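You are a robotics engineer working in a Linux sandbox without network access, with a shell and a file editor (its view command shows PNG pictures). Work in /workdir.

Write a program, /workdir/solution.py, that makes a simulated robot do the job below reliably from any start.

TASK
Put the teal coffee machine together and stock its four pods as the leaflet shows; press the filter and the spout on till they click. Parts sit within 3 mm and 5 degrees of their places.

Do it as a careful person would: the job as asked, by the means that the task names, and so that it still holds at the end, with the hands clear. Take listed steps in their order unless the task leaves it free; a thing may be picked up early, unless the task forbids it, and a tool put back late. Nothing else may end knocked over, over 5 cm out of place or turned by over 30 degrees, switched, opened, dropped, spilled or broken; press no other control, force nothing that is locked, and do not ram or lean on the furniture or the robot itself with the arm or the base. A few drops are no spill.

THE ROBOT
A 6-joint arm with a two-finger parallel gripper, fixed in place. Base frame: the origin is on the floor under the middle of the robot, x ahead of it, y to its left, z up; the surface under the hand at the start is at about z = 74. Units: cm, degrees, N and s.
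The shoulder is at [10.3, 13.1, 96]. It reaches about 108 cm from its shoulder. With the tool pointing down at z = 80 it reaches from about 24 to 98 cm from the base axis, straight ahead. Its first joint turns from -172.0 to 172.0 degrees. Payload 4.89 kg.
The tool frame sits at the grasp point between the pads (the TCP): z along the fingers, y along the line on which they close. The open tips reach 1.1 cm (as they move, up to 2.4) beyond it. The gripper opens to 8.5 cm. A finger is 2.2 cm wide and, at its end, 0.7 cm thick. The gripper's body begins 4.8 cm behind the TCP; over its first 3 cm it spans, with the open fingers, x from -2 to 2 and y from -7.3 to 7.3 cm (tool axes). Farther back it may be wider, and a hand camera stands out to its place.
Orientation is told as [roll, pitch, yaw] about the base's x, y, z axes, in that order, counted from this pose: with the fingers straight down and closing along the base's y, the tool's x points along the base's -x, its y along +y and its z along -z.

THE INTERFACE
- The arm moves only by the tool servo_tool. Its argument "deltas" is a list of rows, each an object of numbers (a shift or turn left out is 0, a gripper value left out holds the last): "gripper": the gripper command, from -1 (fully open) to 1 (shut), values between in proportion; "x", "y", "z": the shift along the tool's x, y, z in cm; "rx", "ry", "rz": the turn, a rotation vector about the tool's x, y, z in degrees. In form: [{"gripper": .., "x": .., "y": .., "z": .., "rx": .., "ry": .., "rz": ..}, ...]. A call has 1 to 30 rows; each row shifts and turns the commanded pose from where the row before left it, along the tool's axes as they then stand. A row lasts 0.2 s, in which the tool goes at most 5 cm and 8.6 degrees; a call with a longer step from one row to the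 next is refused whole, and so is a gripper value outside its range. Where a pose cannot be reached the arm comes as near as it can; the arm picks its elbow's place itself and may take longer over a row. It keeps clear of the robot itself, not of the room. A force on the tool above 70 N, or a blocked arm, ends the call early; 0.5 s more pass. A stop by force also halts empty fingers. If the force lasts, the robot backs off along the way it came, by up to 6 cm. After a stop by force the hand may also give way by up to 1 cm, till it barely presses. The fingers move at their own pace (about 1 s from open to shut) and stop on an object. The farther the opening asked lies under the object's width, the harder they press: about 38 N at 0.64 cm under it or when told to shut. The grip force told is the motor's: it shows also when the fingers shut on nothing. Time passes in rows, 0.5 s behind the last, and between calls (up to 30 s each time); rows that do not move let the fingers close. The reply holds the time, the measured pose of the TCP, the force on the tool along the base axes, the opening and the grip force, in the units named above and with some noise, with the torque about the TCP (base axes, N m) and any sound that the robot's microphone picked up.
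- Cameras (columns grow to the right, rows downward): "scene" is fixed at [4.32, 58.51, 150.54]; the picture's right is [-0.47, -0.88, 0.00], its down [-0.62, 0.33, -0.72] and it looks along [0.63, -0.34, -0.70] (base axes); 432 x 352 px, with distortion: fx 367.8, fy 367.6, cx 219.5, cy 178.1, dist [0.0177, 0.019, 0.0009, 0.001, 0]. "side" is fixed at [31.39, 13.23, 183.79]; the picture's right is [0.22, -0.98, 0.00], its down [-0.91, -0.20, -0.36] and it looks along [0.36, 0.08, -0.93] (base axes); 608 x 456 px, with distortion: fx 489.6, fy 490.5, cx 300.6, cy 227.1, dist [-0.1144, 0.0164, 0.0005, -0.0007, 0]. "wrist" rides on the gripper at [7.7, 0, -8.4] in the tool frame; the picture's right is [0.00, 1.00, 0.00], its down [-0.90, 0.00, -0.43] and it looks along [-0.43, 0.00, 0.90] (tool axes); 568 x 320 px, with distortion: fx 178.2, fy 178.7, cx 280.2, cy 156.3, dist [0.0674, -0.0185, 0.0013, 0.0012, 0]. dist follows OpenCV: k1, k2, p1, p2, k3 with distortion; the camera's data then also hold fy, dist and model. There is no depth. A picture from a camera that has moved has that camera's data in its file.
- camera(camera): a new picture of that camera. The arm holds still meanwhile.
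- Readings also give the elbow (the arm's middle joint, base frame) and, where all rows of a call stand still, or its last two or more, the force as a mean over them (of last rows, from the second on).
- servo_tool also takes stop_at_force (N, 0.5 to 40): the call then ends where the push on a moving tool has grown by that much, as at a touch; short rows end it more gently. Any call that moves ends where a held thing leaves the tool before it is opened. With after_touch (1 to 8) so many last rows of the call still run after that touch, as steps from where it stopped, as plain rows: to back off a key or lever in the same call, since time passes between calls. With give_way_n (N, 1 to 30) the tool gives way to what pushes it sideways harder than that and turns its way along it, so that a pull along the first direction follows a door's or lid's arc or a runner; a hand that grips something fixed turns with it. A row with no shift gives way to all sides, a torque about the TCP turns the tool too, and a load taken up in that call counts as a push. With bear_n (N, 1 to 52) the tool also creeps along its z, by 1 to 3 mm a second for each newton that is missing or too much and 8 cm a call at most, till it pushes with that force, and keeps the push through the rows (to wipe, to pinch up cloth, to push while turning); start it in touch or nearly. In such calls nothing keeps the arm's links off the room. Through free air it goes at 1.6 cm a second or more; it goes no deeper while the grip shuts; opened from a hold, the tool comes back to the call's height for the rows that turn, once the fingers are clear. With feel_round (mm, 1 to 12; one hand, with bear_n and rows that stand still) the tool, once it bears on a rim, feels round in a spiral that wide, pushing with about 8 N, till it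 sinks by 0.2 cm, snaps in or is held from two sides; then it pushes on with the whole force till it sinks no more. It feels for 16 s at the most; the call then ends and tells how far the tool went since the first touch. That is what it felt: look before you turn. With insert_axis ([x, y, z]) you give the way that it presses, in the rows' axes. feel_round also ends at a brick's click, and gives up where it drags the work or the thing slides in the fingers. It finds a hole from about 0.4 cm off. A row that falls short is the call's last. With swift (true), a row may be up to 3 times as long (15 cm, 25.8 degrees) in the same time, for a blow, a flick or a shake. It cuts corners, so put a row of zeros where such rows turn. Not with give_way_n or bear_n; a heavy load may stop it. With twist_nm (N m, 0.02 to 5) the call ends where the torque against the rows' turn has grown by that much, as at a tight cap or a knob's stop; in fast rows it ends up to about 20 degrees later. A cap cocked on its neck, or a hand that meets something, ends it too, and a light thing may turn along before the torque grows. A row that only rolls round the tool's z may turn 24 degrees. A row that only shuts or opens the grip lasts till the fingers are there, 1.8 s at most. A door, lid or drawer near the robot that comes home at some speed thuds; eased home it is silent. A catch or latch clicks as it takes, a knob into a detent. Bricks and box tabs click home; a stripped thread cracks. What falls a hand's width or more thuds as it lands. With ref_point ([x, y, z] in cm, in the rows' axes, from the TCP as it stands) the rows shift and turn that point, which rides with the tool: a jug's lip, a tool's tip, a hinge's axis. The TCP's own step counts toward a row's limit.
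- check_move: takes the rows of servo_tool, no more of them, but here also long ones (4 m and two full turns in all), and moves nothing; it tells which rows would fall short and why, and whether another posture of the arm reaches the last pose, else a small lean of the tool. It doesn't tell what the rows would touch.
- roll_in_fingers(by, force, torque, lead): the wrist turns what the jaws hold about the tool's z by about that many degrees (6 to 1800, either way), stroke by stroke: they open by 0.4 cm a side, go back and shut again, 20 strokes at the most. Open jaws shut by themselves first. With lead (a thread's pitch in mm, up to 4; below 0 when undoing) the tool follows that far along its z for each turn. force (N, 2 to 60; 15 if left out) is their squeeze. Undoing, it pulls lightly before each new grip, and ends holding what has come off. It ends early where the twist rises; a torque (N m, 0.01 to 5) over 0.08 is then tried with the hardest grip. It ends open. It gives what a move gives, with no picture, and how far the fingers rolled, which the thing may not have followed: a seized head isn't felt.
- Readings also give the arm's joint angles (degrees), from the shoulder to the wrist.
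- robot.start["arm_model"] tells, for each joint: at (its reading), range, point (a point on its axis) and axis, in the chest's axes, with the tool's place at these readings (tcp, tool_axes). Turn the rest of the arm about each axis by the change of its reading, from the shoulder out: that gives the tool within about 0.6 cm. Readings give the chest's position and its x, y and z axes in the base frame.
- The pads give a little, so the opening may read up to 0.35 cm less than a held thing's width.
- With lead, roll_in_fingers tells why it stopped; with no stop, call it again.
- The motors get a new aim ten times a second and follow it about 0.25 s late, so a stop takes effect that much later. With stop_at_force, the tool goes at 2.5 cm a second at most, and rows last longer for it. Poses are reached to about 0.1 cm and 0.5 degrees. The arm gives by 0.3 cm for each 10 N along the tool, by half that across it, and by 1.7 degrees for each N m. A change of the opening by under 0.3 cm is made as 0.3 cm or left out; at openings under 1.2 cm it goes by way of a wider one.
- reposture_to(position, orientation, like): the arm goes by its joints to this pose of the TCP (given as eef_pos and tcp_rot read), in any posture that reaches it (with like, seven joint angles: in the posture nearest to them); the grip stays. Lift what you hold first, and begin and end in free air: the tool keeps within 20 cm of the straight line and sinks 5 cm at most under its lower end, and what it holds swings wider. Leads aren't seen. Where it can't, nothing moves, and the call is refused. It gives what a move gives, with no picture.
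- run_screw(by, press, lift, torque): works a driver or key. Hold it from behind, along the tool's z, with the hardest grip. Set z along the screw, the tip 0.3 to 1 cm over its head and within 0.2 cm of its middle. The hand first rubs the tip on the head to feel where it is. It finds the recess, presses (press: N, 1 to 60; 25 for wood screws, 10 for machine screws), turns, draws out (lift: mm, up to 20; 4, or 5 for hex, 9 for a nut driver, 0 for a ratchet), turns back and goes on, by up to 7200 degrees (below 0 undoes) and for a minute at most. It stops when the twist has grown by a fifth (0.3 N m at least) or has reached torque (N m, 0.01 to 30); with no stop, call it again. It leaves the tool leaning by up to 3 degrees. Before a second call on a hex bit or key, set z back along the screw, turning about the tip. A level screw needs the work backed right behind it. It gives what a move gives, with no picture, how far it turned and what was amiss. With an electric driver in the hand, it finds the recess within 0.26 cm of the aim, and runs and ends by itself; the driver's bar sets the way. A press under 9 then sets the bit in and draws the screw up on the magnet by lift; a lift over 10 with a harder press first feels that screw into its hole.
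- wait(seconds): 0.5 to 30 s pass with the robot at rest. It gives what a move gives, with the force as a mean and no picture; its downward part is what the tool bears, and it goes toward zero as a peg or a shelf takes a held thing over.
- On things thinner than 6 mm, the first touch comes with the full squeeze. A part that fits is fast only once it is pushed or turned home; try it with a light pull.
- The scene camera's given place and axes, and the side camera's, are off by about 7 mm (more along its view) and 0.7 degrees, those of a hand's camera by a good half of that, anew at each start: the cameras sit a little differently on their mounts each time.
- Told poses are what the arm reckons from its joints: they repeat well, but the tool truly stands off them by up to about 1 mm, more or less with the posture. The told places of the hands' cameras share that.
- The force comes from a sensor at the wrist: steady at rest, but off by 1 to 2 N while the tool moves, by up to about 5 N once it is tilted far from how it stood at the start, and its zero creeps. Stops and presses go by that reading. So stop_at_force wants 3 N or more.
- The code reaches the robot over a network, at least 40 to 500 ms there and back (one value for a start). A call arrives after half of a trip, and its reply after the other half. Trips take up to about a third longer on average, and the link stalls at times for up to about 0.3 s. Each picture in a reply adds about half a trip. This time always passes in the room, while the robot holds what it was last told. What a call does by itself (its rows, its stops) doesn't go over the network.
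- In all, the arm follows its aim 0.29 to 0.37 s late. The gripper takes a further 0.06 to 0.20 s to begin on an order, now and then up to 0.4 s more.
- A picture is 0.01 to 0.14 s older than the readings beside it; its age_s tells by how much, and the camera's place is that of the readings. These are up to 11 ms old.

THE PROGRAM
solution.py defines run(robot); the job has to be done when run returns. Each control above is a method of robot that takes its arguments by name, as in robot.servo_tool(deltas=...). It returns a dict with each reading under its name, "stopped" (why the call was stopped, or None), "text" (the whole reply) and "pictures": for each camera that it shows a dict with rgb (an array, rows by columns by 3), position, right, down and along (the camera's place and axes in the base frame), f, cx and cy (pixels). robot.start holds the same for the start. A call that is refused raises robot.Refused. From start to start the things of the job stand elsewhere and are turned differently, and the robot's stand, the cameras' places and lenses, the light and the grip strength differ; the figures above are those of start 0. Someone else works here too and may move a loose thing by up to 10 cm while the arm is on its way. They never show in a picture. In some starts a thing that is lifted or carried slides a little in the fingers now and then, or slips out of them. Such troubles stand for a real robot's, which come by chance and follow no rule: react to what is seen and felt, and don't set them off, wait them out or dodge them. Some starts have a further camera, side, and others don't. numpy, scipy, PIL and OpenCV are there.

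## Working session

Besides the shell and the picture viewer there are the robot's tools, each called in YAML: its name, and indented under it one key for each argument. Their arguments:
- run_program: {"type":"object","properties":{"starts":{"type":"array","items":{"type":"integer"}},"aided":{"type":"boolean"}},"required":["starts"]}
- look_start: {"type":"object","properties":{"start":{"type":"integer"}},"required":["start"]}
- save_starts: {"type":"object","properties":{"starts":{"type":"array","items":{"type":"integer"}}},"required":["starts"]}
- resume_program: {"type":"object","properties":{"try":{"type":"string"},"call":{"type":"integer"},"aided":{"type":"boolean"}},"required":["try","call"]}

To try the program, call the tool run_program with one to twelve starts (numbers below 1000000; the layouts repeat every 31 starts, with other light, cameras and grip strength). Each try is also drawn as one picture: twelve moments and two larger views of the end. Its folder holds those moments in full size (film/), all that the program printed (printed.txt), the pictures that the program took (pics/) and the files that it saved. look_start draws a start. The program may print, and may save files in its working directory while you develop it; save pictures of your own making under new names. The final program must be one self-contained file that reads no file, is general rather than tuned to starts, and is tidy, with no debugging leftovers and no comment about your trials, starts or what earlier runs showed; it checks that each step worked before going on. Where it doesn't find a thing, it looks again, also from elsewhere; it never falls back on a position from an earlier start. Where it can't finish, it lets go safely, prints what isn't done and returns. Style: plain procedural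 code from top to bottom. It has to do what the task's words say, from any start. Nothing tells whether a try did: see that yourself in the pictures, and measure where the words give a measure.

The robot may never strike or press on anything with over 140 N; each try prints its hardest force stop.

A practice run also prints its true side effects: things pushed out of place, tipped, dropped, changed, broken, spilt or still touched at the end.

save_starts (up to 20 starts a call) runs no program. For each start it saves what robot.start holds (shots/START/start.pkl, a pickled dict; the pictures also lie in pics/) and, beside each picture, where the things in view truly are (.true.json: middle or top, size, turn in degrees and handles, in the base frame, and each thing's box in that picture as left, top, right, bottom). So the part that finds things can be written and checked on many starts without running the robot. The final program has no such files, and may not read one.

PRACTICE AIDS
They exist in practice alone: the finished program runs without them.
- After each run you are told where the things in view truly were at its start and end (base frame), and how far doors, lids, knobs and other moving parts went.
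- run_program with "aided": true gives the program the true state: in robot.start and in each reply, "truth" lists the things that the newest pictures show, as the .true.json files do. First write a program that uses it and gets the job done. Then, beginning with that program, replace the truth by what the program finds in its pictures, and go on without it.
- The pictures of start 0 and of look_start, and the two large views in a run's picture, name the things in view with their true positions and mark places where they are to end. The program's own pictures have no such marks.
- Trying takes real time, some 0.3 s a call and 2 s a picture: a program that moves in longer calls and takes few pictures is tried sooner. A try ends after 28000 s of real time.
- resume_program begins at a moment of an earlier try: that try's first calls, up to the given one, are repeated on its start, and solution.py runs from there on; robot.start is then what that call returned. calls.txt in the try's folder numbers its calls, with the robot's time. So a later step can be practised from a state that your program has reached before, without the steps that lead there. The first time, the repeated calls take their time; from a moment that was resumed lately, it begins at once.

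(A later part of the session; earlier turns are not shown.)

run_program:
  starts: [386,397,404,405,406,407,408,409,410,411,412,413]
  aided: true

```text
start 386: the program ran to its end; ended at 1582 s after 580 calls; force stops 0; side effects: none; picture: runs/023_start386/film.png
truly, at the start (base frame, cm): teal coffee machine middle [73.5, 31.1, 82.5], turned -45.0 degrees; drip tray middle [41.7, 43.2, 75.5], turned 147.0 degrees; red float middle [40.0, 34.6, 75.4], turned 167.0 degrees; cup grid middle [35.0, 49.1, 75.2], turned -45.0 degrees; grey pod box middle [48.8, 63.6, 78.4], turned -45.0 degrees; grey box lid middle [54.8, 57.6, 75.5], turned -45.0 degrees; frother jug middle [41.7, 56.6, 78.1], turned -45.0 degrees; frother whisk middle [40.0, 64.0, 77.1], turned 56.0 degrees; round frother lid middle [63.4, 52.3, 75.6], turned -180.0 degrees; clear water tank middle [104.7, 6.4, 81.4], turned -42.0 degrees; black tank lid middle [96.4, -2.9, 75.5], turned -42.0 degrees; brew unit middle [92.3, 18.1, 77.7], turned -42.0 degrees; teal machine hood middle [86.1, 7.3, 76.9], turned -42.0 degrees; gold coffee pod middle [86.4, -5.8, 75.8], turned -42.0 degrees; purple coffee pod middle [89.1, -0.5, 75.8], turned -36.0 degrees; green coffee pod middle [91.0, -9.9, 75.8], turned -42.0 degrees
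truly, at the end (base frame, cm): teal coffee machine middle [73.5, 31.1, 82.5], turned -45.0 degrees; drip tray middle [75.7, 19.3, 77.3], turned 135.0 degrees; red float middle [75.7, 19.3, 78.0], turned 62.0 degrees; cup grid middle [75.7, 19.4, 78.6], turned -45.0 degrees; grey pod box middle [70.6, 42.7, 80.2], turned -45.0 degrees; grey box lid middle [70.6, 42.7, 84.7], turned -45.0 degrees; frother jug middle [69.5, 26.4, 79.9], turned -74.0 degrees; frother whisk middle [69.5, 26.4, 79.7], turned 11.0 degrees; round frother lid middle [69.5, 26.4, 84.3], turned 166.0 degrees; clear water tank middle [77.4, 35.7, 83.2], turned -45.0 degrees; black tank lid middle [77.4, 35.7, 90.7], turned -45.0 degrees; brew unit middle [84.8, 28.3, 89.8], turned -45.0 degrees; teal machine hood middle [84.8, 28.3, 92.7], turned -45.0 degrees; gold coffee pod middle [62.6, 37.1, 77.6], turned -12.0 degrees; purple coffee pod middle [66.1, 33.5, 77.6], turned -6.0 degrees; green coffee pod middle [59.0, 33.6, 77.6], turned -12.0 degrees
spout: the spout slipped out of the fingers; trying again
The machine is put together and stocked.

start 397: the program ran to its end; ended at 1179 s after 477 calls; force stops 0; side effects: none; picture: runs/023_start397/film.png
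truly, at the start (base frame, cm): teal coffee machine middle [69.7, 29.0, 82.5], turned -38.0 degrees; drip tray middle [42.6, 40.0, 75.5], turned 41.0 degrees; red float middle [55.8, 59.8, 75.8], turned -35.0 degrees; cup grid middle [35.0, 49.1, 75.2], turned -45.0 degrees; grey pod box middle [48.8, 63.6, 78.4], turned -45.0 degrees; grey box lid middle [51.2, 54.6, 75.5], turned -51.0 degrees; frother jug middle [41.7, 56.6, 78.1], turned -45.0 degrees; frother whisk middle [45.3, 48.5, 77.5], turned 88.0 degrees; round frother lid middle [61.0, 52.1, 75.6], turned -45.0 degrees; clear water tank middle [105.9, 5.0, 81.4], turned -40.0 degrees; black tank lid middle [95.1, -2.7, 75.5], turned 76.0 degrees; brew unit middle [93.3, 16.4, 77.7], turned -40.0 degrees; teal machine hood middle [87.3, 5.5, 76.9], turned -40.0 degrees; gold coffee pod middle [88.0, -7.7, 75.8], turned -40.0 degrees; purple coffee pod middle [78.7, 0.2, 75.8], turned -40.0 degrees; green coffee pod middle [92.5, -13.4, 75.8], turned 12.0 degrees
truly, at the end (base frame, cm): teal coffee machine middle [69.7, 29.0, 82.5], turned -38.0 degrees; drip tray middle [73.4, 17.4, 77.3], turned -38.0 degrees; red float middle [73.5, 17.4, 78.0], turned -27.0 degrees; cup grid middle [73.4, 17.5, 78.6], turned -38.0 degrees; grey pod box middle [65.5, 40.1, 80.2], turned -38.0 degrees; grey box lid middle [65.5, 40.0, 84.7], turned -38.0 degrees; frother jug middle [66.2, 23.7, 79.9], turned -73.0 degrees; frother whisk middle [66.2, 23.8, 79.7], turned 70.0 degrees; round frother lid middle [66.2, 23.7, 84.3], turned -68.0 degrees; clear water tank middle [73.0, 34.0, 83.2], turned -38.0 degrees; black tank lid middle [72.9, 34.0, 90.7], turned 142.0 degrees; brew unit middle [81.2, 27.4,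 89.8], turned -38.0 degrees; teal machine hood middle [81.3, 27.5, 92.7], turned -38.0 degrees; gold coffee pod middle [58.1, 33.5, 77.6], turned 12.0 degrees; purple coffee pod middle [62.0, 30.4, 77.6], turned -3.0 degrees; green coffee pod middle [55.1, 29.6, 77.6], turned 48.0 degrees
tank lid: the tank lid slipped out of the fingers; trying again
The machine is put together and stocked.

start 404: the program ran to its end; ended at 1239 s after 448 calls; force stops 0; side effects: none; picture: runs/023_start404/film.png
truly, at the start (base frame, cm): teal coffee machine middle [70.5, 15.7, 82.5], turned 34.0 degrees; drip tray middle [50.1, 27.0, 75.5], turned -45.0 degrees; red float middle [34.4, 44.0, 75.4], turned 104.0 degrees; cup grid middle [46.4, 35.8, 75.2], turned -136.0 degrees; grey pod box middle [52.3, 53.0, 78.4], turned -45.0 degrees; grey box lid middle [58.3, 47.0, 75.5], turned -45.0 degrees; frother jug middle [45.3, 46.0, 78.1], turned -45.0 degrees; frother whisk middle [52.0, 42.1, 77.5], turned 154.0 degrees; round frother lid middle [66.2, 42.6, 75.6], turned -151.0 degrees; clear water tank middle [112.1, -5.9, 81.4], turned -48.0 degrees; black tank lid middle [101.0, -12.3, 75.5], turned 15.0 degrees; brew unit middle [101.0, 7.0, 77.7], turned -48.0 degrees; teal machine hood middle [93.7, -3.0, 76.9], turned -48.0 degrees; gold coffee pod middle [92.6, -16.2, 75.8], turned -48.0 degrees; purple coffee pod middle [84.5, -7.2, 75.8], turned -48.0 degrees; green coffee pod middle [96.7, -20.7, 75.8], turned -48.0 degrees
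truly, at the end (base frame, cm): teal coffee machine middle [70.5, 15.7, 82.5], turned 34.0 degrees; drip tray middle [82.6, 15.7, 77.3], turned 34.0 degrees; red float middle [82.6, 15.6, 78.0], turned -131.0 degrees; cup grid middle [82.6, 15.6, 78.6], turned 35.0 degrees; grey pod box middle [58.5, 15.0, 80.2], turned -145.0 degrees; grey box lid middle [58.5, 15.0, 84.7], turned -146.0 degrees; frother jug middle [74.4, 10.8, 79.9], turned -87.0 degrees; frother whisk middle [74.4, 10.8, 79.7], turned 128.0 degrees; round frother lid middle [74.3, 10.8, 84.3], turned -176.0 degrees; clear water tank middle [66.7, 20.4, 83.2], turned 35.0 degrees; black tank lid middle [66.7, 20.3, 90.7], turned 34.0 degrees; brew unit middle [75.4, 26.3, 89.8], turned 35.0 degrees; teal machine hood middle [75.4, 26.3, 92.7], turned 34.0 degrees; gold coffee pod middle [62.6, 6.1, 77.6], turned -43.0 degrees; purple coffee pod middle [66.8, 8.9, 77.6], turned -29.0 degrees; green coffee pod middle [65.4, 1.8, 77.6], turned -44.0 degrees
The machine is put together and stocked.

start 405: the program ran to its end; ended at 1467 s after 525 calls; force stops 0; side effects: none; picture: runs/023_start405/film.png
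truly, at the start (base frame, cm): teal coffee machine middle [73.4, 23.1, 82.5], turned -44.0 degrees; drip tray middle [47.6, 36.8, 75.5], turned -43.0 degrees; red float middle [49.0, 52.4, 75.8], turned -36.0 degrees; cup grid middle [35.8, 48.0, 75.2], turned -43.0 degrees; grey pod box middle [49.2, 62.9, 78.4], turned -43.0 degrees; grey box lid middle [55.4, 57.1, 75.5], turned -43.0 degrees; frother jug middle [42.3, 55.7, 78.1], turned -43.0 degrees; frother whisk middle [44.7, 47.1, 77.5], turned -145.0 degrees; round frother lid middle [61.7, 51.7, 75.6], turned -43.0 degrees; clear water tank middle [111.9, 5.9, 81.4], turned -31.0 degrees; black tank lid middle [105.5, -4.8, 75.5], turned -31.0 degrees; brew unit middle [97.5, 15.1, 77.7], turned -31.0 degrees; teal machine hood middle [93.4, 3.3, 76.9], turned -31.0 degrees; gold coffee pod middle [96.5, -16.5, 75.4], turned 89.0 degrees; purple coffee pod middle [85.8, -3.3, 75.8], turned -31.0 degrees; green coffee pod middle [102.9, 4.9, 75.8], turned 51.0 degrees
truly, at the end (base frame, cm): teal coffee machine middle [67.9, 19.1, 82.5], turned -49.0 degrees; drip tray middle [69.4, 7.1, 77.3], turned -49.0 degrees; red float middle [69.4, 7.1, 78.0], turned -145.0 degrees; cup grid middle [69.3, 7.1, 78.6], turned -49.0 degrees; grey pod box middle [65.8, 30.9, 80.2], turned -49.0 degrees; grey box lid middle [65.8, 30.8, 84.7], turned -49.0 degrees; frother jug middle [63.4, 14.7, 79.9], turned -79.0 degrees; frother whisk middle [63.4, 14.7, 79.7], turned -179.0 degrees; round frother lid middle [63.5, 14.7, 84.3], turned -78.0 degrees; clear water tank middle [72.1, 23.4, 83.2], turned -49.0 degrees; black tank lid middle [72.1, 23.5, 90.7], turned -48.0 degrees; brew unit middle [78.9, 15.5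, 89.8], turned -50.0 degrees; teal machine hood middle [79.0, 15.5, 92.7], turned -49.0 degrees; gold coffee pod middle [57.5, 25.8, 77.6], turned 115.0 degrees; purple coffee pod middle [60.7, 22.0, 77.6], turned -79.0 degrees; green coffee pod middle [53.6, 22.6, 77.6], turned 66.0 degrees
drip tray: the drip tray slipped out of the fingers; trying again
cup grid: the cup grid slipped out of the fingers; trying again
green pod: the green pod slipped out of the fingers; trying again
The machine is put together and stocked.

start 406: the program ran to its end; ended at 1281 s after 477 calls; force stops 0; side effects: none; picture: runs/023_start406/film.png
truly, at the start (base frame, cm): teal coffee machine middle [64.7, 28.6, 82.5], turned -47.0 degrees; drip tray middle [43.0, 41.2, 75.5], turned -45.0 degrees; red float middle [38.4, 69.5, 75.4], turned -133.0 degrees; cup grid middle [31.5, 50.4, 75.3], turned 31.0 degrees; grey pod box middle [45.3, 67.2, 78.4], turned -45.0 degrees; grey box lid middle [51.3, 61.2, 75.5], turned -45.0 degrees; frother jug middle [38.2, 60.1, 78.1], turned -45.0 degrees; frother whisk middle [40.9, 52.3, 77.5], turned -21.0 degrees; round frother lid middle [57.5, 55.6, 75.6], turned -45.0 degrees; clear water tank middle [105.3, 13.2, 81.4], turned -37.0 degrees; black tank lid middle [97.8, 3.2, 75.5], turned -37.0 degrees; brew unit middle [92.1, 23.9, 77.7], turned -37.0 degrees; teal machine hood middle [89.2, 12.0, 76.9], turned 47.0 degrees; gold coffee pod middle [88.1, -0.5, 75.8], turned -37.0 degrees; purple coffee pod middle [87.3, -11.5, 75.4], turned 153.0 degrees; green coffee pod middle [93.0, -4.2, 75.8], turned -37.0 degrees
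truly, at the end (base frame, cm): teal coffee machine middle [64.7, 28.6, 82.5], turned -47.0 degrees; drip tray middle [66.6, 16.6, 77.3], turned -47.0 degrees; red float middle [66.6, 16.7, 78.0], turned 91.0 degrees; cup grid middle [66.7, 16.6, 78.6], turned 134.0 degrees; grey pod box middle [62.2, 40.3, 80.2], turned -46.0 degrees; grey box lid middle [62.1, 40.2, 84.7], turned -46.0 degrees; frother jug middle [60.6, 23.9, 79.9], turned -85.0 degrees; frother whisk middle [60.7, 23.9, 79.7], turned -48.0 degrees; round frother lid middle [60.7, 23.9, 84.3], turned -75.0 degrees; clear water tank middle [68.7, 33.1, 83.2], turned -47.0 degrees; black tank lid middle [68.8, 33.1, 90.7], turned -47.0 degrees; brew unit middle [75.9, 25.5, 89.8], turned -46.0 degrees; teal machine hood middle [76.0, 25.4, 92.7], turned 133.0 degrees; gold coffee pod middle [54.0, 34.8, 77.6], turned 21.0 degrees; purple coffee pod middle [57.4, 31.3, 77.6], turned 136.0 degrees; green coffee pod middle [50.4, 31.4, 77.6], turned -9.0 degrees
filter: the filter slipped out of the fingers; trying again
The machine is put together and stocked.

start 407: the program ran to its end; ended at 1579 s after 589 calls; force stops 0; side effects: none; picture: runs/023_start407/film.png
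truly, at the start (base frame, cm): teal coffee machine middle [70.7, 21.1, 82.5], turned -42.0 degrees; drip tray middle [44.5, 35.1, 75.5], turned -49.0 degrees; red float middle [51.9, 46.8, 75.8], turned -143.0 degrees; cup grid middle [33.7, 47.3, 75.2], turned -49.0 degrees; grey pod box middle [48.4, 60.9, 78.4], turned -49.0 degrees; grey box lid middle [54.0, 54.6, 75.5], turned -49.0 degrees; frother jug middle [40.9, 54.3, 78.1], turned -49.0 degrees; frother whisk middle [37.8, 40.2, 77.5], turned -29.0 degrees; round frother lid middle [59.9, 48.7, 75.6], turned -49.0 degrees; clear water tank middle [112.1, 6.8, 81.4], turned -36.0 degrees; black tank lid middle [104.4, 0.3, 75.5], turned -135.0 degrees; brew unit middle [98.7, 17.2, 77.7], turned -36.0 degrees; teal machine hood middle [93.5, 5.9, 76.9], turned -36.0 degrees; gold coffee pod middle [95.2, -7.2, 75.8], turned -36.0 degrees; purple coffee pod middle [85.4, -0.1, 75.8], turned -36.0 degrees; green coffee pod middle [100.1, -10.8, 75.8], turned -36.0 degrees
truly, at the end (base frame, cm): teal coffee machine middle [70.7, 21.1, 82.5], turned -42.0 degrees; drip tray middle [73.5, 9.3, 77.3], turned -42.0 degrees; red float middle [73.5, 9.4, 78.0], turned 141.0 degrees; cup grid middle [73.5, 9.3, 78.6], turned -42.0 degrees; grey pod box middle [67.3, 32.5, 80.2], turned -43.0 degrees; grey box lid middle [67.3, 32.4, 84.7], turned -43.0 degrees; frother jug middle [66.8, 16.2, 79.9], turned -84.0 degrees; frother whisk middle [66.8, 16.1, 79.7], turned -56.0 degrees; round frother lid middle [66.8, 16.1, 84.3], turned -76.0 degrees; clear water tank middle [74.3, 25.8, 83.2], turned -42.0 degrees; black tank lid middle [74.3, 25.7, 90.7], turned -42.0 degrees; brew unit middle [82.1,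 18.7, 89.8], turned -42.0 degrees; teal machine hood middle [82.1, 18.8, 92.7], turned -42.0 degrees; gold coffee pod middle [59.5, 26.5, 77.6], turned -4.0 degrees; purple coffee pod middle [63.3, 23.1, 77.6], turned -78.0 degrees; green coffee pod middle [56.2, 22.7, 77.6], turned -16.0 degrees
jug: the jug slipped out of the fingers; trying again
jug: the jug slipped out of the fingers; trying again
jug: the jug slipped out of the fingers; trying again
float: the float slipped out of the fingers; trying again
The machine is put together and stocked.

start 408: the program ran to its end; ended at 1313 s after 502 calls; force stops 0; side effects: none; picture: runs/023_start408/film.png
truly, at the start (base frame, cm): teal coffee machine middle [78.2, 31.3, 82.5], turned -41.0 degrees; drip tray middle [51.2, 36.5, 75.5], turned -39.0 degrees; red float middle [53.4, 45.9, 75.8], turned -129.0 degrees; cup grid middle [44.4, 43.7, 75.2], turned 127.0 degrees; grey pod box middle [50.7, 62.7, 78.4], turned -39.0 degrees; grey box lid middle [57.3, 57.3, 75.5], turned -39.0 degrees; frother jug middle [46.3, 54.4, 78.1], turned -23.0 degrees; frother whisk middle [37.2, 48.2, 77.5], turned -56.0 degrees; round frother lid middle [64.0, 52.5, 75.6], turned -39.0 degrees; clear water tank middle [111.4, 5.1, 81.4], turned -43.0 degrees; black tank lid middle [102.9, -4.1, 75.5], turned -43.0 degrees; brew unit middle [99.3, 17.0, 77.7], turned -43.0 degrees; teal machine hood middle [95.5, 3.8, 76.9], turned -42.0 degrees; gold coffee pod middle [93.0, -6.8, 75.8], turned -43.0 degrees; purple coffee pod middle [92.8, 13.3, 75.8], turned 46.0 degrees; green coffee pod middle [86.9, 6.6, 75.8], turned 172.0 degrees
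truly, at the end (base frame, cm): teal coffee machine middle [78.2, 31.3, 82.5], turned -41.0 degrees; drip tray middle [81.1, 19.6, 77.3], turned -41.0 degrees; red float middle [81.1, 19.6, 78.0], turned -66.0 degrees; cup grid middle [81.1, 19.6, 78.6], turned 139.0 degrees; grey pod box middle [74.6, 42.7, 80.2], turned -41.0 degrees; grey box lid middle [74.5, 42.6, 84.7], turned -41.0 degrees; frother jug middle [74.5, 26.3, 79.9], turned -49.0 degrees; frother whisk middle [74.6, 26.3, 79.7], turned -96.0 degrees; round frother lid middle [74.5, 26.2, 84.3], turned -65.0 degrees; clear water tank middle [81.7, 36.1, 83.2], turned -41.0 degrees; black tank lid middle [81.6, 36.0, 90.7], turned -41.0 degrees; brew unit middle [89.7, 29.2, 89.8], turned -41.0 degrees; teal machine hood middle [89.6, 29.2, 92.7], turned -42.0 degrees; gold coffee pod middle [66.9, 36.6, 77.6], turned -8.0 degrees; purple coffee pod middle [70.7, 33.2, 77.6], turned 96.0 degrees; green coffee pod middle [63.6, 32.8, 77.6], turned -169.0 degrees
red pod: the red pod does not sit right; trying again
The machine is put together and stocked.

start 409: the program ran to its end; ended at 1311 s after 493 calls; force stops 0; side effects: none; picture: runs/023_start409/film.png
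truly, at the start (base frame, cm): teal coffee machine middle [58.8, -34.9, 82.5], turned -10.0 degrees; drip tray middle [47.8, -11.0, 75.5], turned -86.0 degrees; red float middle [43.0, -2.6, 75.8], turned -140.0 degrees; cup grid middle [46.8, 5.2, 75.2], turned -86.0 degrees; grey pod box middle [66.7, 7.0, 78.4], turned -86.0 degrees; grey box lid middle [67.2, -1.5, 75.5], turned -86.0 degrees; frother jug middle [56.7, 6.4, 78.1], turned -86.0 degrees; frother whisk middle [55.2, -3.2, 77.5], turned 86.0 degrees; round frother lid middle [67.2, -9.9, 75.6], turned 13.0 degrees; clear water tank middle [70.8, -75.0, 81.4], turned -80.0 degrees; black tank lid middle [58.5, -77.2, 75.5], turned -80.0 degrees; brew unit middle [69.3, -62.4, 77.7], turned -7.0 degrees; teal machine hood middle [56.8, -62.8, 76.9], turned -80.0 degrees; gold coffee pod middle [48.9, -73.3, 75.8], turned -80.0 degrees; purple coffee pod middle [46.8, -61.4, 75.8], turned -80.0 degrees; green coffee pod middle [50.0, -79.3, 75.8], turned -80.0 degrees
truly, at the end (base frame, cm): teal coffee machine middle [58.8, -34.9, 82.5], turned -10.0 degrees; drip tray middle [67.5, -43.2, 77.3], turned -10.0 degrees; red float middle [67.5, -43.3, 78.0], turned -89.0 degrees; cup grid middle [67.5, -43.3, 78.6], turned -10.0 degrees; grey pod box middle [49.7, -27.1, 80.2], turned 171.0 degrees; grey box lid middle [49.7, -27.1, 84.7], turned 171.0 degrees; frother jug middle [58.3, -41.0, 79.9], turned -126.0 degrees; frother whisk middle [58.3, -40.9, 79.7], turned 61.0 degrees; round frother lid middle [58.2, -41.0, 84.3], turned -12.0 degrees; clear water tank middle [59.3, -28.9, 83.2], turned -10.0 degrees; black tank lid middle [59.3, -29.0, 90.7], turned -10.0 degrees; brew unit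 middle [69.7, -30.6, 89.8], turned -10.0 degrees; teal machine hood middle [69.7, -30.6, 92.7], turned -10.0 degrees; gold coffee pod middle [46.4, -36.3, 77.6], turned -89.0 degrees; purple coffee pod middle [51.3, -37.2, 77.6], turned -70.0 degrees; green coffee pod middle [45.6, -41.4, 77.6], turned -75.0 degrees
purple pod: the purple pod is no longer where it was; trying again
The machine is put together and stocked.

start 410: the program ran to its end; ended at 1297 s after 517 calls; force stops 0; side effects: none; picture: runs/023_start410/film.png
truly, at the start (base frame, cm): teal coffee machine middle [58.6, -37.6, 82.5], turned -89.0 degrees; drip tray middle [49.2, -16.2, 75.5], turned -88.0 degrees; red float middle [43.8, 7.4, 74.8], turned 20.0 degrees; cup grid middle [48.7, 0.1, 75.2], turned -88.0 degrees; grey pod box middle [68.7, 1.2, 78.4], turned -88.0 degrees; grey box lid middle [68.9, -7.3, 75.5], turned -88.0 degrees; frother jug middle [58.7, 0.9, 78.1], turned -88.0 degrees; frother whisk middle [55.0, -8.2, 77.5], turned 145.0 degrees; round frother lid middle [69.7, -15.6, 75.6], turned -88.0 degrees; clear water tank middle [74.0, -81.0, 81.4], turned -88.0 degrees; black tank lid middle [61.5, -81.4, 75.5], turned -88.0 degrees; brew unit middle [73.9, -64.0, 77.7], turned -88.0 degrees; teal machine hood middle [61.8, -66.9, 76.9], turned -88.0 degrees; gold coffee pod middle [52.5, -76.3, 75.8], turned -88.0 degrees; purple coffee pod middle [52.1, -64.1, 75.8], turned -88.0 degrees; green coffee pod middle [52.8, -82.4, 75.8], turned -88.0 degrees
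truly, at the end (base frame, cm): teal coffee machine middle [58.6, -37.6, 82.5], turned -89.0 degrees; drip tray middle [52.1, -47.7, 77.3], turned -89.0 degrees; red float middle [52.1, -47.8, 78.0], turned -126.0 degrees; cup grid middle [52.0, -47.8, 78.6], turned -89.0 degrees; grey pod box middle [64.5, -27.3, 80.2], turned -89.0 degrees; grey box lid middle [64.5, -27.2, 84.7], turned -89.0 degrees; frother jug middle [52.4, -38.2, 79.9], turned -101.0 degrees; frother whisk middle [52.3, -38.2, 79.7], turned 129.0 degrees; round frother lid middle [52.4, -38.1, 84.3], turned -117.0 degrees; clear water tank middle [64.7, -37.0, 83.2], turned -89.0 degrees; black tank lid middle [64.7, -37.1, 90.7], turned -89.0 degrees; brew unit middle [64.9, -47.4, 89.8], turned -89.0 degrees; teal machine hood middle [64.8, -47.5, 92.7], turned -89.0 degrees; gold coffee pod middle [54.9, -25.8, 77.6], turned -57.0 degrees; purple coffee pod middle [55.0, -30.7, 77.6], turned -86.0 degrees; green coffee pod middle [49.8, -25.9, 77.6], turned -72.0 degrees
jug: the jug is no longer where it was; trying again
The machine is put together and stocked.

start 411: the program ran to its end; ended at 1117 s after 449 calls; force stops 0; side effects: none; picture: runs/023_start411/film.png
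truly, at the start (base frame, cm): teal coffee machine middle [68.5, 20.5, 82.5], turned 49.0 degrees; drip tray middle [53.6, 37.6, 75.5], turned -45.0 degrees; red float middle [32.5, 49.5, 75.4], turned 97.0 degrees; cup grid middle [42.1, 49.1, 75.2], turned -45.0 degrees; grey pod box middle [55.9, 63.6, 78.4], turned -45.0 degrees; grey box lid middle [61.9, 57.6, 75.5], turned -45.0 degrees; frother jug middle [48.8, 56.6, 78.1], turned -45.0 degrees; frother whisk middle [50.2, 47.4, 77.5], turned 112.0 degrees; round frother lid middle [68.1, 52.1, 75.6], turned -45.0 degrees; clear water tank middle [113.2, 4.7, 81.4], turned -43.0 degrees; black tank lid middle [104.7, -4.5, 75.5], turned -43.0 degrees; brew unit middle [101.1, 16.7, 77.7], turned -43.0 degrees; teal machine hood middle [94.6, 6.0, 76.9], turned -43.0 degrees; gold coffee pod middle [97.7, -2.4, 75.8], turned -124.0 degrees; purple coffee pod middle [85.8, 1.2, 75.8], turned -43.0 degrees; green coffee pod middle [99.1, -11.3, 75.8], turned -43.0 degrees
truly, at the end (base frame, cm): teal coffee machine middle [68.5, 20.5, 82.5], turned 49.0 degrees; drip tray middle [80.2, 23.5, 77.3], turned 48.0 degrees; red float middle [80.2, 23.5, 78.0], turned 85.0 degrees; cup grid middle [80.1, 23.5, 78.6], turned -132.0 degrees; grey pod box middle [57.0, 16.9, 80.2], turned -131.0 degrees; grey box lid middle [57.0, 16.9, 84.7], turned -131.0 degrees; frother jug middle [73.5, 16.8, 79.9], turned -88.0 degrees; round frother lid middle [73.6, 16.7, 84.3], turned -71.0 degrees; clear water tank middle [63.7, 24.0, 83.2], turned 48.0 degrees; black tank lid middle [63.7, 24.1, 90.7], turned 48.0 degrees; brew unit middle [70.5, 32.0, 89.8], turned 49.0 degrees; teal machine hood middle [70.6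, 31.9, 92.7], turned 49.0 degrees; gold coffee pod middle [63.4, 9.1, 77.6], turned -135.0 degrees; purple coffee pod middle [66.5, 13.0, 77.6], turned -39.0 degrees; green coffee pod middle [67.1, 5.9, 77.6], turned -40.0 degrees; red coffee pod middle [70.3, 9.6, 77.6], turned -24.0 degrees
The machine is put together and stocked.

start 412: the program ran to its end; ended at 1230 s after 449 calls; force stops 0; side effects: none; picture: runs/023_start412/film.png
truly, at the start (base frame, cm): teal coffee machine middle [76.3, 14.1, 82.5], turned -38.0 degrees; drip tray middle [51.6, 23.9, 75.5], turned -44.0 degrees; red float middle [43.8, 31.6, 75.8], turned 150.0 degrees; cup grid middle [39.9, 35.1, 75.2], turned -44.0 degrees; grey pod box middle [53.3, 49.9, 78.4], turned -44.0 degrees; grey box lid middle [59.5, 44.1, 75.5], turned -44.0 degrees; frother jug middle [46.4, 42.7, 78.1], turned -44.0 degrees; frother whisk middle [49.8, 35.7, 77.5], turned -66.0 degrees; round frother lid middle [65.8, 38.7, 75.6], turned -44.0 degrees; clear water tank middle [109.0, -4.7, 81.4], turned 126.0 degrees; black tank lid middle [102.5, -15.6, 75.5], turned -45.0 degrees; brew unit middle [102.0, 2.4, 77.7], turned -86.0 degrees; teal machine hood middle [92.8, -4.7, 76.9], turned -45.0 degrees; gold coffee pod middle [92.4, -17.9, 75.8], turned -45.0 degrees; purple coffee pod middle [83.8, -9.3, 75.8], turned -45.0 degrees; green coffee pod middle [100.9, -26.1, 75.4], turned 101.0 degrees
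truly, at the end (base frame, cm): teal coffee machine middle [76.3, 14.1, 82.5], turned -38.0 degrees; drip tray middle [79.9, 2.6, 77.3], turned -38.0 degrees; red float middle [79.9, 2.6, 78.0], turned 81.0 degrees; cup grid middle [79.9, 2.5, 78.6], turned -38.0 degrees; grey pod box middle [72.2, 25.2, 80.2], turned -38.0 degrees; grey box lid middle [72.2, 25.2, 84.7], turned -38.0 degrees; frother jug middle [72.8, 8.9, 79.9], turned -78.0 degrees; frother whisk middle [72.8, 8.8, 79.7], turned -90.0 degrees; round frother lid middle [72.8, 8.9, 84.3], turned -67.0 degrees; clear water tank middle [79.6, 19.2, 83.2], turned 142.0 degrees; black tank lid middle [79.6, 19.1, 90.7], turned -38.0 degrees; brew unit middle [87.8, 12.5, 89.8], turned -37.0 degrees; teal machine hood middle [87.8, 12.6, 92.7], turned -38.0 degrees; gold coffee pod middle [64.8, 18.8, 77.6], turned 7.0 degrees; purple coffee pod middle [68.8, 15.7, 77.6], turned -53.0 degrees; green coffee pod middle [61.8, 14.8, 77.6], turned 123.0 degrees
The machine is put together and stocked.

start 413: the program ran to its end; ended at 1289 s after 522 calls; force stops 0; side effects: none; picture: runs/023_start413/film.png
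truly, at the start (base frame, cm): teal coffee machine middle [66.2, 26.7, 82.5], turned -44.0 degrees; drip tray middle [44.8, 36.9, 75.5], turned -45.0 degrees; red float middle [37.7, 39.4, 75.8], turned -148.0 degrees; cup grid middle [33.2, 48.3, 75.2], turned -45.0 degrees; grey pod box middle [46.8, 62.9, 78.4], turned -45.0 degrees; grey box lid middle [52.9, 57.0, 75.5], turned -45.0 degrees; frother jug middle [39.8, 55.8, 78.1], turned -45.0 degrees; frother whisk middle [41.2, 47.1, 77.5], turned 119.0 degrees; round frother lid middle [59.2, 51.5, 75.6], turned -45.0 degrees; clear water tank middle [104.3, 7.4, 81.4], turned -45.0 degrees; black tank lid middle [95.5, -1.4, 75.5], turned -45.0 degrees; brew unit middle [92.6, 19.8, 77.7], turned -45.0 degrees; teal machine hood middle [85.8, 9.4, 76.9], turned -45.0 degrees; gold coffee pod middle [85.4, -5.2, 75.8], turned -98.0 degrees; purple coffee pod middle [76.8, 4.8, 75.8], turned -45.0 degrees; green coffee pod middle [95.4, 12.7, 75.8], turned 107.0 degrees
truly, at the end (base frame, cm): teal coffee machine middle [63.4, 22.8, 82.5], turned -48.0 degrees; drip tray middle [64.9, 10.8, 77.3], turned -48.0 degrees; red float middle [64.8, 10.7, 78.0], turned 178.0 degrees; cup grid middle [64.8, 10.8, 78.6], turned -48.0 degrees; grey pod box middle [61.2, 34.5, 80.2], turned -48.0 degrees; grey box lid middle [61.2, 34.5, 84.7], turned -49.0 degrees; frother jug middle [59.0, 18.3, 79.9], turned -79.0 degrees; frother whisk middle [59.1, 18.2, 79.7], turned 86.0 degrees; round frother lid middle [59.1, 18.2, 84.3], turned -78.0 degrees; clear water tank middle [67.5, 27.1, 83.2], turned -48.0 degrees; black tank lid middle [67.5, 27.0, 90.7], turned -48.0 degrees; brew unit middle [74.5, 19.2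, 89.8], turned -48.0 degrees; teal machine hood middle [74.5, 19.2, 92.7], turned -48.0 degrees; gold coffee pod middle [52.8, 29.3, 77.6], turned -71.0 degrees; purple coffee pod middle [56.1, 25.6, 77.6], turned -3.0 degrees; green coffee pod middle [49.1, 26.1, 77.6], turned 118.0 degrees
The machine is put together and stocked.
```

View /workdir/runs/023_start408/film.png

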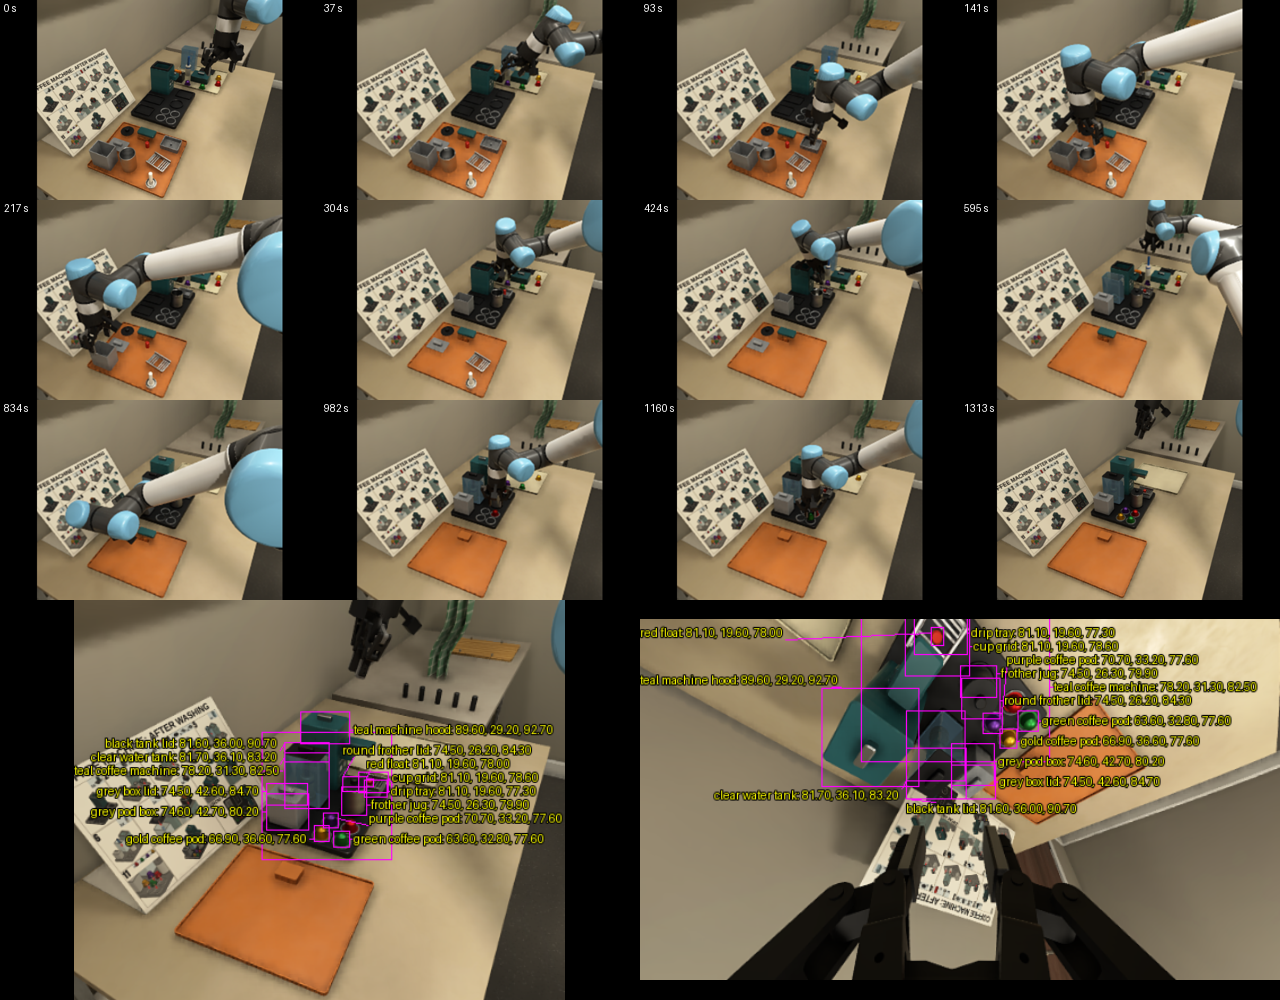

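```bash
cd /workdir && python3 summ.py 023 | cut -c1-260; ls runs/023_start408/film; grep -n "red pod" -A14 runs/023_start408/log.txt | tail -42 | cut -c1-200
```

```text
## 023_start386  real 1930 cpu 134
[220]tank: 5 bear_n=10 feel_ro=4 F [0.4, 1.8, 6.7] at [ 0.09  0.26 -0.01] | the tool went since the first touch: [0.02, -
[314]hood: 19 stop_at=12 F [0.2, 0.7, 1.1] at [ 0.02 -0.   -0.04] | stopped in row 17: FORCE
[363]search -> spout True [48.93 52.49 75.74] tilt 78.0 [  0.68 871.05]
[388]spout: slid [ 0.2  0.2 -4.4]   0.86 203.83] w 7.6 
[426]search -> spout True [45.4  35.71 75.57] tilt 61.0 [  0.63 802.14]
[479]spout: 5 bear_n=10 feel_ro=4 F [-0.6, 1.5, 2.3] at [0.1  0.03 0.11] | the tool went since the first touch: [-0.03, -0
## 023_start397  real 1565 cpu 83
[50]drip tray: 16 stop_at=12 F [0.0, -0.2, 2.1] at [-0.08  0.02  0.01] | stopped in row 12: FORCE
[116]float: 23 stop_at=12 F [-0.3, -0.5, 1.0] at [ 0.09  0.14 -0.01] | stopped in row 20: FORCE
[139]whisk: 13 stop_at=12 F [0.2, -0.7, 1.0] at [-0.08 -0.03  0.17] | stopped in row 8: FORCE
[140]whisk: 5 bear_n=10 feel_ro=4 F [-2.5, -2.6, 10.1] at [-0.06 -0.08 -0.07] | the tool went since the first touch: [-0.0
[229]tank: slid [0.  0.1 2.6]   0.63 516.92] w 5.8 err [ 0.04  0.05 -0.08] yaw 0.1
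[230]tank: 17 stop_at=12 F [-0.5, 0.5, 2.2] at [ 0.06 -0.63  0.6 ] | stopped in row 8: FORCE
[231]tank: 5 bear_n=10 feel_ro=4 F [-3.0, -0.9, 7.3] at [ 0.14 -0.84  0.53] | the tool went since the first touch: [-0.04
[239]tank: 16 stop_at=12 F [-0.2, -0.8, 1.4] at [-0.01  0.18  0.03] | stopped in row 13: FORCE
[240]tank: 5 bear_n=10 feel_ro=4 F [-3.7, 5.8, 8.3] at [ 0.05 -0.22  0.09] | the tool went since the first touch: [0.11, 
## 023_start404  real 1560 cpu 86
[224]tank: 16 stop_at=12 F [2.2, -0.6, 2.8] at [-0.03 -0.01 -0.03] | stopped in row 11: FORCE
[295]brew unit: 27 stop_at=12 F [-0.3, -0.8, 1.3] at [ 0.04 -0.01  4.04] | stopped in row 8: FORCE
[296]brew unit: 5 bear_n=10 feel_ro=4 F [0.5, -0.7, 1.2] at [ 0.1 -0.  -0. ] | the tool went since the first touch: [-0.07, 0.
## 023_start405  real 1842 cpu 115
[57]search -> drip tray True [53.75 31.05 73.92] tilt 1.0 [   0.65 1513.25]
[190]search -> cup grid True [38.9  45.84 74.46] tilt 1.0 [   0.65 2755.69]
[314]tank lid: slid [-0.3  0.  -2.9]   0.61 439.74] w 3.99 err [ 0.15 -0.12  0.02] yaw -0.6
[318]tank lid: 5 bear_n=10 feel_ro=4 F [-0.1, -1.1, 7.4] at [0.02 0.07 0.  ] | the tool went since the first touch: [0.01, 0.
[343]brew unit: 5 bear_n=10 feel_ro=4 F [1.0, 3.3, 7.5] at [-0.04  0.05 -0.01] | the tool went since the first touch: [-0.09, 
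[454]search -> green pod True [95.42  9.43 74.47] tilt 2.0 [  0.64 535.62]
[469]green pod: 5 bear_n=10 feel_ro=4 F [1.1, -0.7, 7.4] at [ 0.06 -0.04  0.1 ] | the tool went since the first touch: [0.02, 
## 023_start406  real 1669 cpu 93
[180]round lid: 5 bear_n=10 feel_ro=4 F [-2.0, 2.2, 6.7] at [ 0.33  0.01 -0.12] | the tool went since the first touch: [0.13, 
[253]search -> filter True [100.39  21.09  74.3 ] tilt 0.0 [  0.67 769.72]
[294]tank lid: 13 stop_at=12 F [-0.2, -0.2, 1.5] at [-0.01  0.15 -0.11] | stopped in row 12: FORCE
[373]spout: 5 bear_n=10 feel_ro=4 F [0.6, 0.1, 2.0] at [-0.03 -0.01  0.08] | the tool went since the first touch: [-0.1, -
[399]red pod: 13 stop_at=12 F [-0.1, 0.6, 1.7] at [-0.01 -0.01 -0.09] | stopped in row 10: FORCE
## 023_start407  real 2031 cpu 127
[80]search -> jug True [46.69 49.9  74.54] tilt 1.0 [   0.66 1068.45]
[106]search -> jug True [63.22 23.37 76.83] tilt 1.0 [   0.66 1049.93]
[134]search -> jug True [67.65 19.19 77.17] tilt 0.0 [  0.7  982.37]
[148]jug: 13 stop_at=12 F [1.3, 0.5, 1.5] at [-0.07  0.09  0.16] | stopped in row 8: FORCE
[149]jug: 5 bear_n=10 feel_ro=4 F [0.0, -1.0, 7.2] at [-0.11 -0.02 -0.01] | the tool went since the first touch: [-0.08,
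[202]search -> float True [68.67 22.84 77.1 ] tilt 88.0 [  0.71 259.07]
[389]filter: 5 bear_n=10 feel_ro=4 F [2.4, -0.9, 9.6] at [0.15 0.15 0.01] | the tool went since the first touch: [-0.03, 0.
[484]spout: slid [ 0.1 -0.  -4.5]   0.7  216.09] w 3.6 
[535]green pod: 5 bear_n=10 feel_ro=4 F [1.8, 0.4, 2.4] at [ 0.15  0.14 -0.14] | the tool went since the first touch: [0.18, -
## 023_start408  real 1927 cpu 93
[66]jug: slid [ 0.2 -0.  -4.2]   0.49 396.01] w 5.8 err [-0.04 -0.19 -0.23]
[69]jug: hold err   0.48 393.08] w 5.8 err [-0.07 -0.21 -0.27]
[70]jug: 15 stop_at=12 F [-1.5, -3.2, 1.3] at [ 0.01 -0.14  0.32] | stopped in row 8: FORCE
[71]jug: 5 bear_n=10 feel_ro=4 F [1.1, 1.9, 8.1] at [-0.08 -0.09 -0.17] | the tool went since the first touch: [-0.08, 
[137]whisk: 24 stop_at=12 F [0.4, -0.7, -0.4] at [ 0.04  0.04 -0.04] | stopped in row 21: FORCE
[273]tank lid: 5 bear_n=10 feel_ro=4 F [1.4, -0.5, 6.3] at [-0.   -0.02 -0.12] | the tool went since the first touch: [-0.1, 
[314]hood: slid [-0.   0.4  2.6]   0.61 376.34] w 1.36 err [-0.04  0.02 -0.01] yaw -0.1
[369]red pod: slid [-0.   0.2  2.9]   0.54 112.14] w 2.56 
[373]red pod: 5 bear_n=10 feel_ro=4 F [6.8, 0.3, 6.1] at [ 0.09  0.01 -0.03] | the tool went since the first touch: [-0.19, 
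[379]red pod: sits False seen [ 0.41 -0.32 -0.02 -6.75 -8.64  0.04] TRUE off seat
[403]red pod: slid [ 0.1 -0.1 -7.5]   0.57 104.09] w 2.64 
[407]red pod: 16 stop_at=12 F [-0.2, 0.0, 0.8] at [0.02 0.06 0.39] | stopped in row 9: FORCE
[408]red pod: 5 bear_n=10 feel_ro=4 F [1.9, -2.1, 7.3] at [-0.04 -0.09  0.27] | the tool went since the first touch: [-0.15,
[416]red pod: 14 stop_at=12 F [0.1, 0.5, 0.6] at [-0.02  0.    0.25] | stopped in row 8: FORCE
## 023_start409  real 1592 cpu 98
[136]whisk: 24 stop_at=12 F [0.3, -0.9, 0.5] at [ 0.12  0.05 -0.04] | stopped in row 21: FORCE
[223]tank: 18 stop_at=12 F [1.7, -0.4, 0.2] at [-0.03 -0.06  0.05] | stopped in row 12: FORCE
[447]search -> purple pod True [ 52.68 -66.29  74.48] tilt 1.0 [  0.78 536.41]
## 023_start410  real 1758 cpu 102
[75]search -> jug True [60.24 -5.8  74.41] tilt 1.0 [   0.65 1057.56]
[195]whisk: 26 stop_at=12 F [0.2, -0.7, 1.6] at [0.01 0.05 0.18] | stopped in row 20: FORCE
[196]whisk: 5 bear_n=10 feel_ro=4 F [1.9, -1.3, 5.9] at [ 0.15 -0.04 -0.05] | the tool went since the first touch: [-0.18,
[285]tank: 16 stop_at=12 F [1.3, 0.0, 3.8] at [0.02 0.17 0.03] | stopped in row 12: FORCE
[329]tank lid: slid [-0.1 -0.4 -3.8]   0.55 441.25] w 4.0 err [0.01 0.19 0.34] yaw -0.3
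[332]tank lid: slid [-0.3  0.5  1.4]   0.7  429.46] w 4.0 err [ 0.06 -0.2  -0.06] yaw -0.1
[333]tank lid: 12 stop_at=12 F [-0.3, -0.4, 0.9] at [0.36 0.05 0.02] | stopped in row 9: FORCE
[334]tank lid: 5 bear_n=10 feel_ro=4 F [-5.2, 1.3, 9.9] at [0.39 0.43 0.  ] | the tool went since the first touch: [0.42, 0.0
[354]brew unit: slid [ 0.1  0.4 -2.6]   0.76 362.01] w 1.41 err [ 0.03 -0.04  0.01] yaw 0.4
[359]brew unit: 13 stop_at=12 F [1.1, -0.7, 1.5] at [ 0.05 -0.02  0.14] | stopped in row 9: FORCE
[360]brew unit: 5 bear_n=10 feel_ro=4 F [2.0, -1.1, 5.7] at [-0.   -0.04  0.08] | the tool went since the first touch: [-0.01,
## 023_start411  real 1584 cpu 84
[294]brew unit: 5 bear_n=10 feel_ro=4 F [3.1, -5.6, 6.1] at [-0.01  0.03 -0.01] | the tool went since the first touch: [-0.02,
[319]hood: 19 stop_at=12 F [0.2, 0.5, 1.1] at [ 0.02 -0.07 -0.04] | stopped in row 16: FORCE
## 023_start412  real 1707 cpu 87
[70]jug: 13 stop_at=12 F [-0.5, -0.5, 0.8] at [ 0.11 -0.01  0.16] | stopped in row 8: FORCE
[71]jug: 5 bear_n=10 feel_ro=4 F [-4.4, 0.5, 10.3] at [0.18 0.04 0.05] | the tool went since the first touch: [0.07, -0
[295]brew unit: 5 bear_n=10 feel_ro=4 F [14.0, 0.4, 4.8] at [-0.   -0.04  0.05] | the tool went since the first touch: [-0.17,
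[348]spout: 5 bear_n=10 feel_ro=4 F [-0.8, 0.0, 0.7] at [ 0.04 -0.02  0.06] | the tool went since the first touch: [-0.03,
[391]green pod: slid [  0.2   0.1 -10.7]   0.5  172.63] w 2.64 err [ 0.16  0.17 -0.23]
[394]green pod: 5 bear_n=10 feel_ro=4 F [-1.6, -1.1, -0.2] at [0.12 0.42 0.04] | the tool went since the first touch: [0.41, 0
## 023_start413  real 1776 cpu 113
[343]spout: slid [-1.1  1.2 29.8]   0.79 285.47] w 7.6 
[363]search -> spout True [38.   46.97 75.74] tilt 75.0 [  0.68 839.77]
[421]spout: 5 bear_n=10 feel_ro=4 F [0.2, -0.4, 1.7] at [ 0.04 -0.03  0.09] | the tool went since the first touch: [-0.01,
00_0s.png
01_37s.png
02_93s.png
03_141s.png
04_217s.png
05_304s.png
06_424s.png
07_595s.png
08_834s.png
09_982s.png
10_1160s.png
11_1313s.png
166:[356] ===== red pod clock 918.6 real 1307
167-[358]   confirm True [  0.63 170.17] moved [ 0.05 -0.03 -0.07] z 74.19 
168-[358]   plan {'direct': True} cost 1.9 width 2.58 skew 0 tcp [ 0.   -0.6   3.77] pick tilt 0 put tilt 0 cpu 0.5
169-[361]   confirm True [  0.57 180.67] moved [ 0.02 -0.02 -0.01] z 74.18 
170-[366]   picked w 2.64 held-plan [-0.12  0.03  0.02  0.07  0.13  0.1 ] 
171-[369]   hold [-0.04 -0.    0.18 -0.    2.88  0.  ] [  0.54 112.14] w 2.56 
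172-[369]   machine True [ 0.03 -0.03  0.02  0.09 -0.   -0.22] [   0.7  1591.88] err [-0.02 -0.05 -0.06] yaw -0.5
173-[372]     6 stop_at=5 F [0.6, 0.4, 1.1] M [-0.03, 0.06, 0.03] w 2.56 at [ 0.08  0.04 -0.04] | stopped in row 5: FORCE
174-[373]     5 bear_n=10 feel_ro=4 F [6.8, 0.3, 6.1] M [-0.1, -0.22, 0.03] w 2.56 at [ 0.09  0.01 -0.03] | the tool went since the first touch: [-0.19, -0.08, 0.0]
175-[374]   let go at [ 0.08  0.01 -0.03] tilt 2.6 F [4.0, -1.3, 4.1]
176-[379]   machine True [-0.03  0.02  0.02  0.02 -0.05  0.16] [   0.6  1906.94] err [-0.04 -0.02 -0.04] yaw -0.4
177-[379]   sits False seen [ 0.41 -0.32 -0.02 -6.75 -8.64  0.04] TRUE off seat 
178:[379] PRINT red pod: the red pod does not sit right; trying again None
179-[382]   machine True [-0.01 -0.02 -0.01  0.01  0.01  0.01] [   0.64 1394.38] err [-0.06 -0.03 -0.05] yaw -0.4
180:[382] ===== red pod clock 994.6 real 1431
181-[384]   confirm True [  0.59 120.81] moved [0.18 0.16 0.03] z 76.16 
182-[393]   study [  0.54 595.25] dark 0.0 up [ 0.31 -0.1   0.94 76.14] turned 9.0
183-[393]   plan {'direct': True} cost 2.8 width 2.58 skew 0 tcp [ 0.   -0.89  3.67] pick tilt 13 put tilt 8 cpu 0.7
184-[396]   confirm True [  0.5 154.7] moved [-0.01 -0.01  0.  ] z 76.15 
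185-[401]   picked w 2.64 held-plan [0.05 0.13 0.07 0.23 0.11 0.02] 
186-[403]   hold [ 0.1   0.01 -0.09 -0.01 -7.51 -0.  ] [  0.57 104.09] w 2.64 
187-[403]   machine True [-0.03  0.07 -0.    0.05 -0.03  0.03] [   0.66 1652.54] err [-0.04  0.04 -0.06] yaw -0.3
188-[405]     15 stop_at=5 F [0.1, 0.2, 1.0] M [-0.02, -0.05, 0.05] w 2.64 at [ 0.01 -0.01  0.48] | stopped in row 13: FORCE
189-[406]   hold [ 0.04 -0.    0.03  0.    0.07 -0.  ] [  0.29 104.03] w 2.64 
190-[407]     16 stop_at=12 F [-0.2, 0.0, 0.8] M [0.03, -0.05, 0.03] w 2.64 at [0.02 0.06 0.39] | stopped in row 9: FORCE
191-[408]     5 bear_n=10 feel_ro=4 F [1.9, -2.1, 7.3] M [-0.16, -0.27, 0.05] w 2.6 at [-0.04 -0.09  0.27] | the tool went since the first touch: [-0.15, -0.15, -0.11]
192-[412]   hold [ 0.03 -0.01  0.02  0.01  0.05  0.  ] [  0.53 106.05] w 2.6 
193-[412]   machine True [-0.02 -0.    0.    0.03 -0.06  0.08] [   0.69 1573.74] err [-0.07  0.06 -0.05] yaw -0.3
194-[414]     15 stop_at=5 F [0.0, -0.1, -0.1] M [-0.12, -0.07, 0.04] w 2.6 at [-0.02  0.03  0.28] | stopped in row 14: FORCE
--
241:[501]   look_over {'machine': 0.53, 'cup grid': 0.68, 'round lid': 0.49, 'box lid': 0.61, 'tank lid': 0.55, 'hood': 0.54, 'red pod': 0.62, 'green pod': 0.54, 'purple pod': 0.47, 'gold pod': 0.55}
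242-[502] PRINT The machine is put together and stocked. None
243:[502] END ['drip tray', 'jug', 'pod box', 'float', 'whisk', 'cup grid', 'round lid', 'box lid', 'tank', 'filter', 'tank lid', 'brew unit', 'hood', 'spout', 'red pod', 'green pod', 'purple pod', 'g
```

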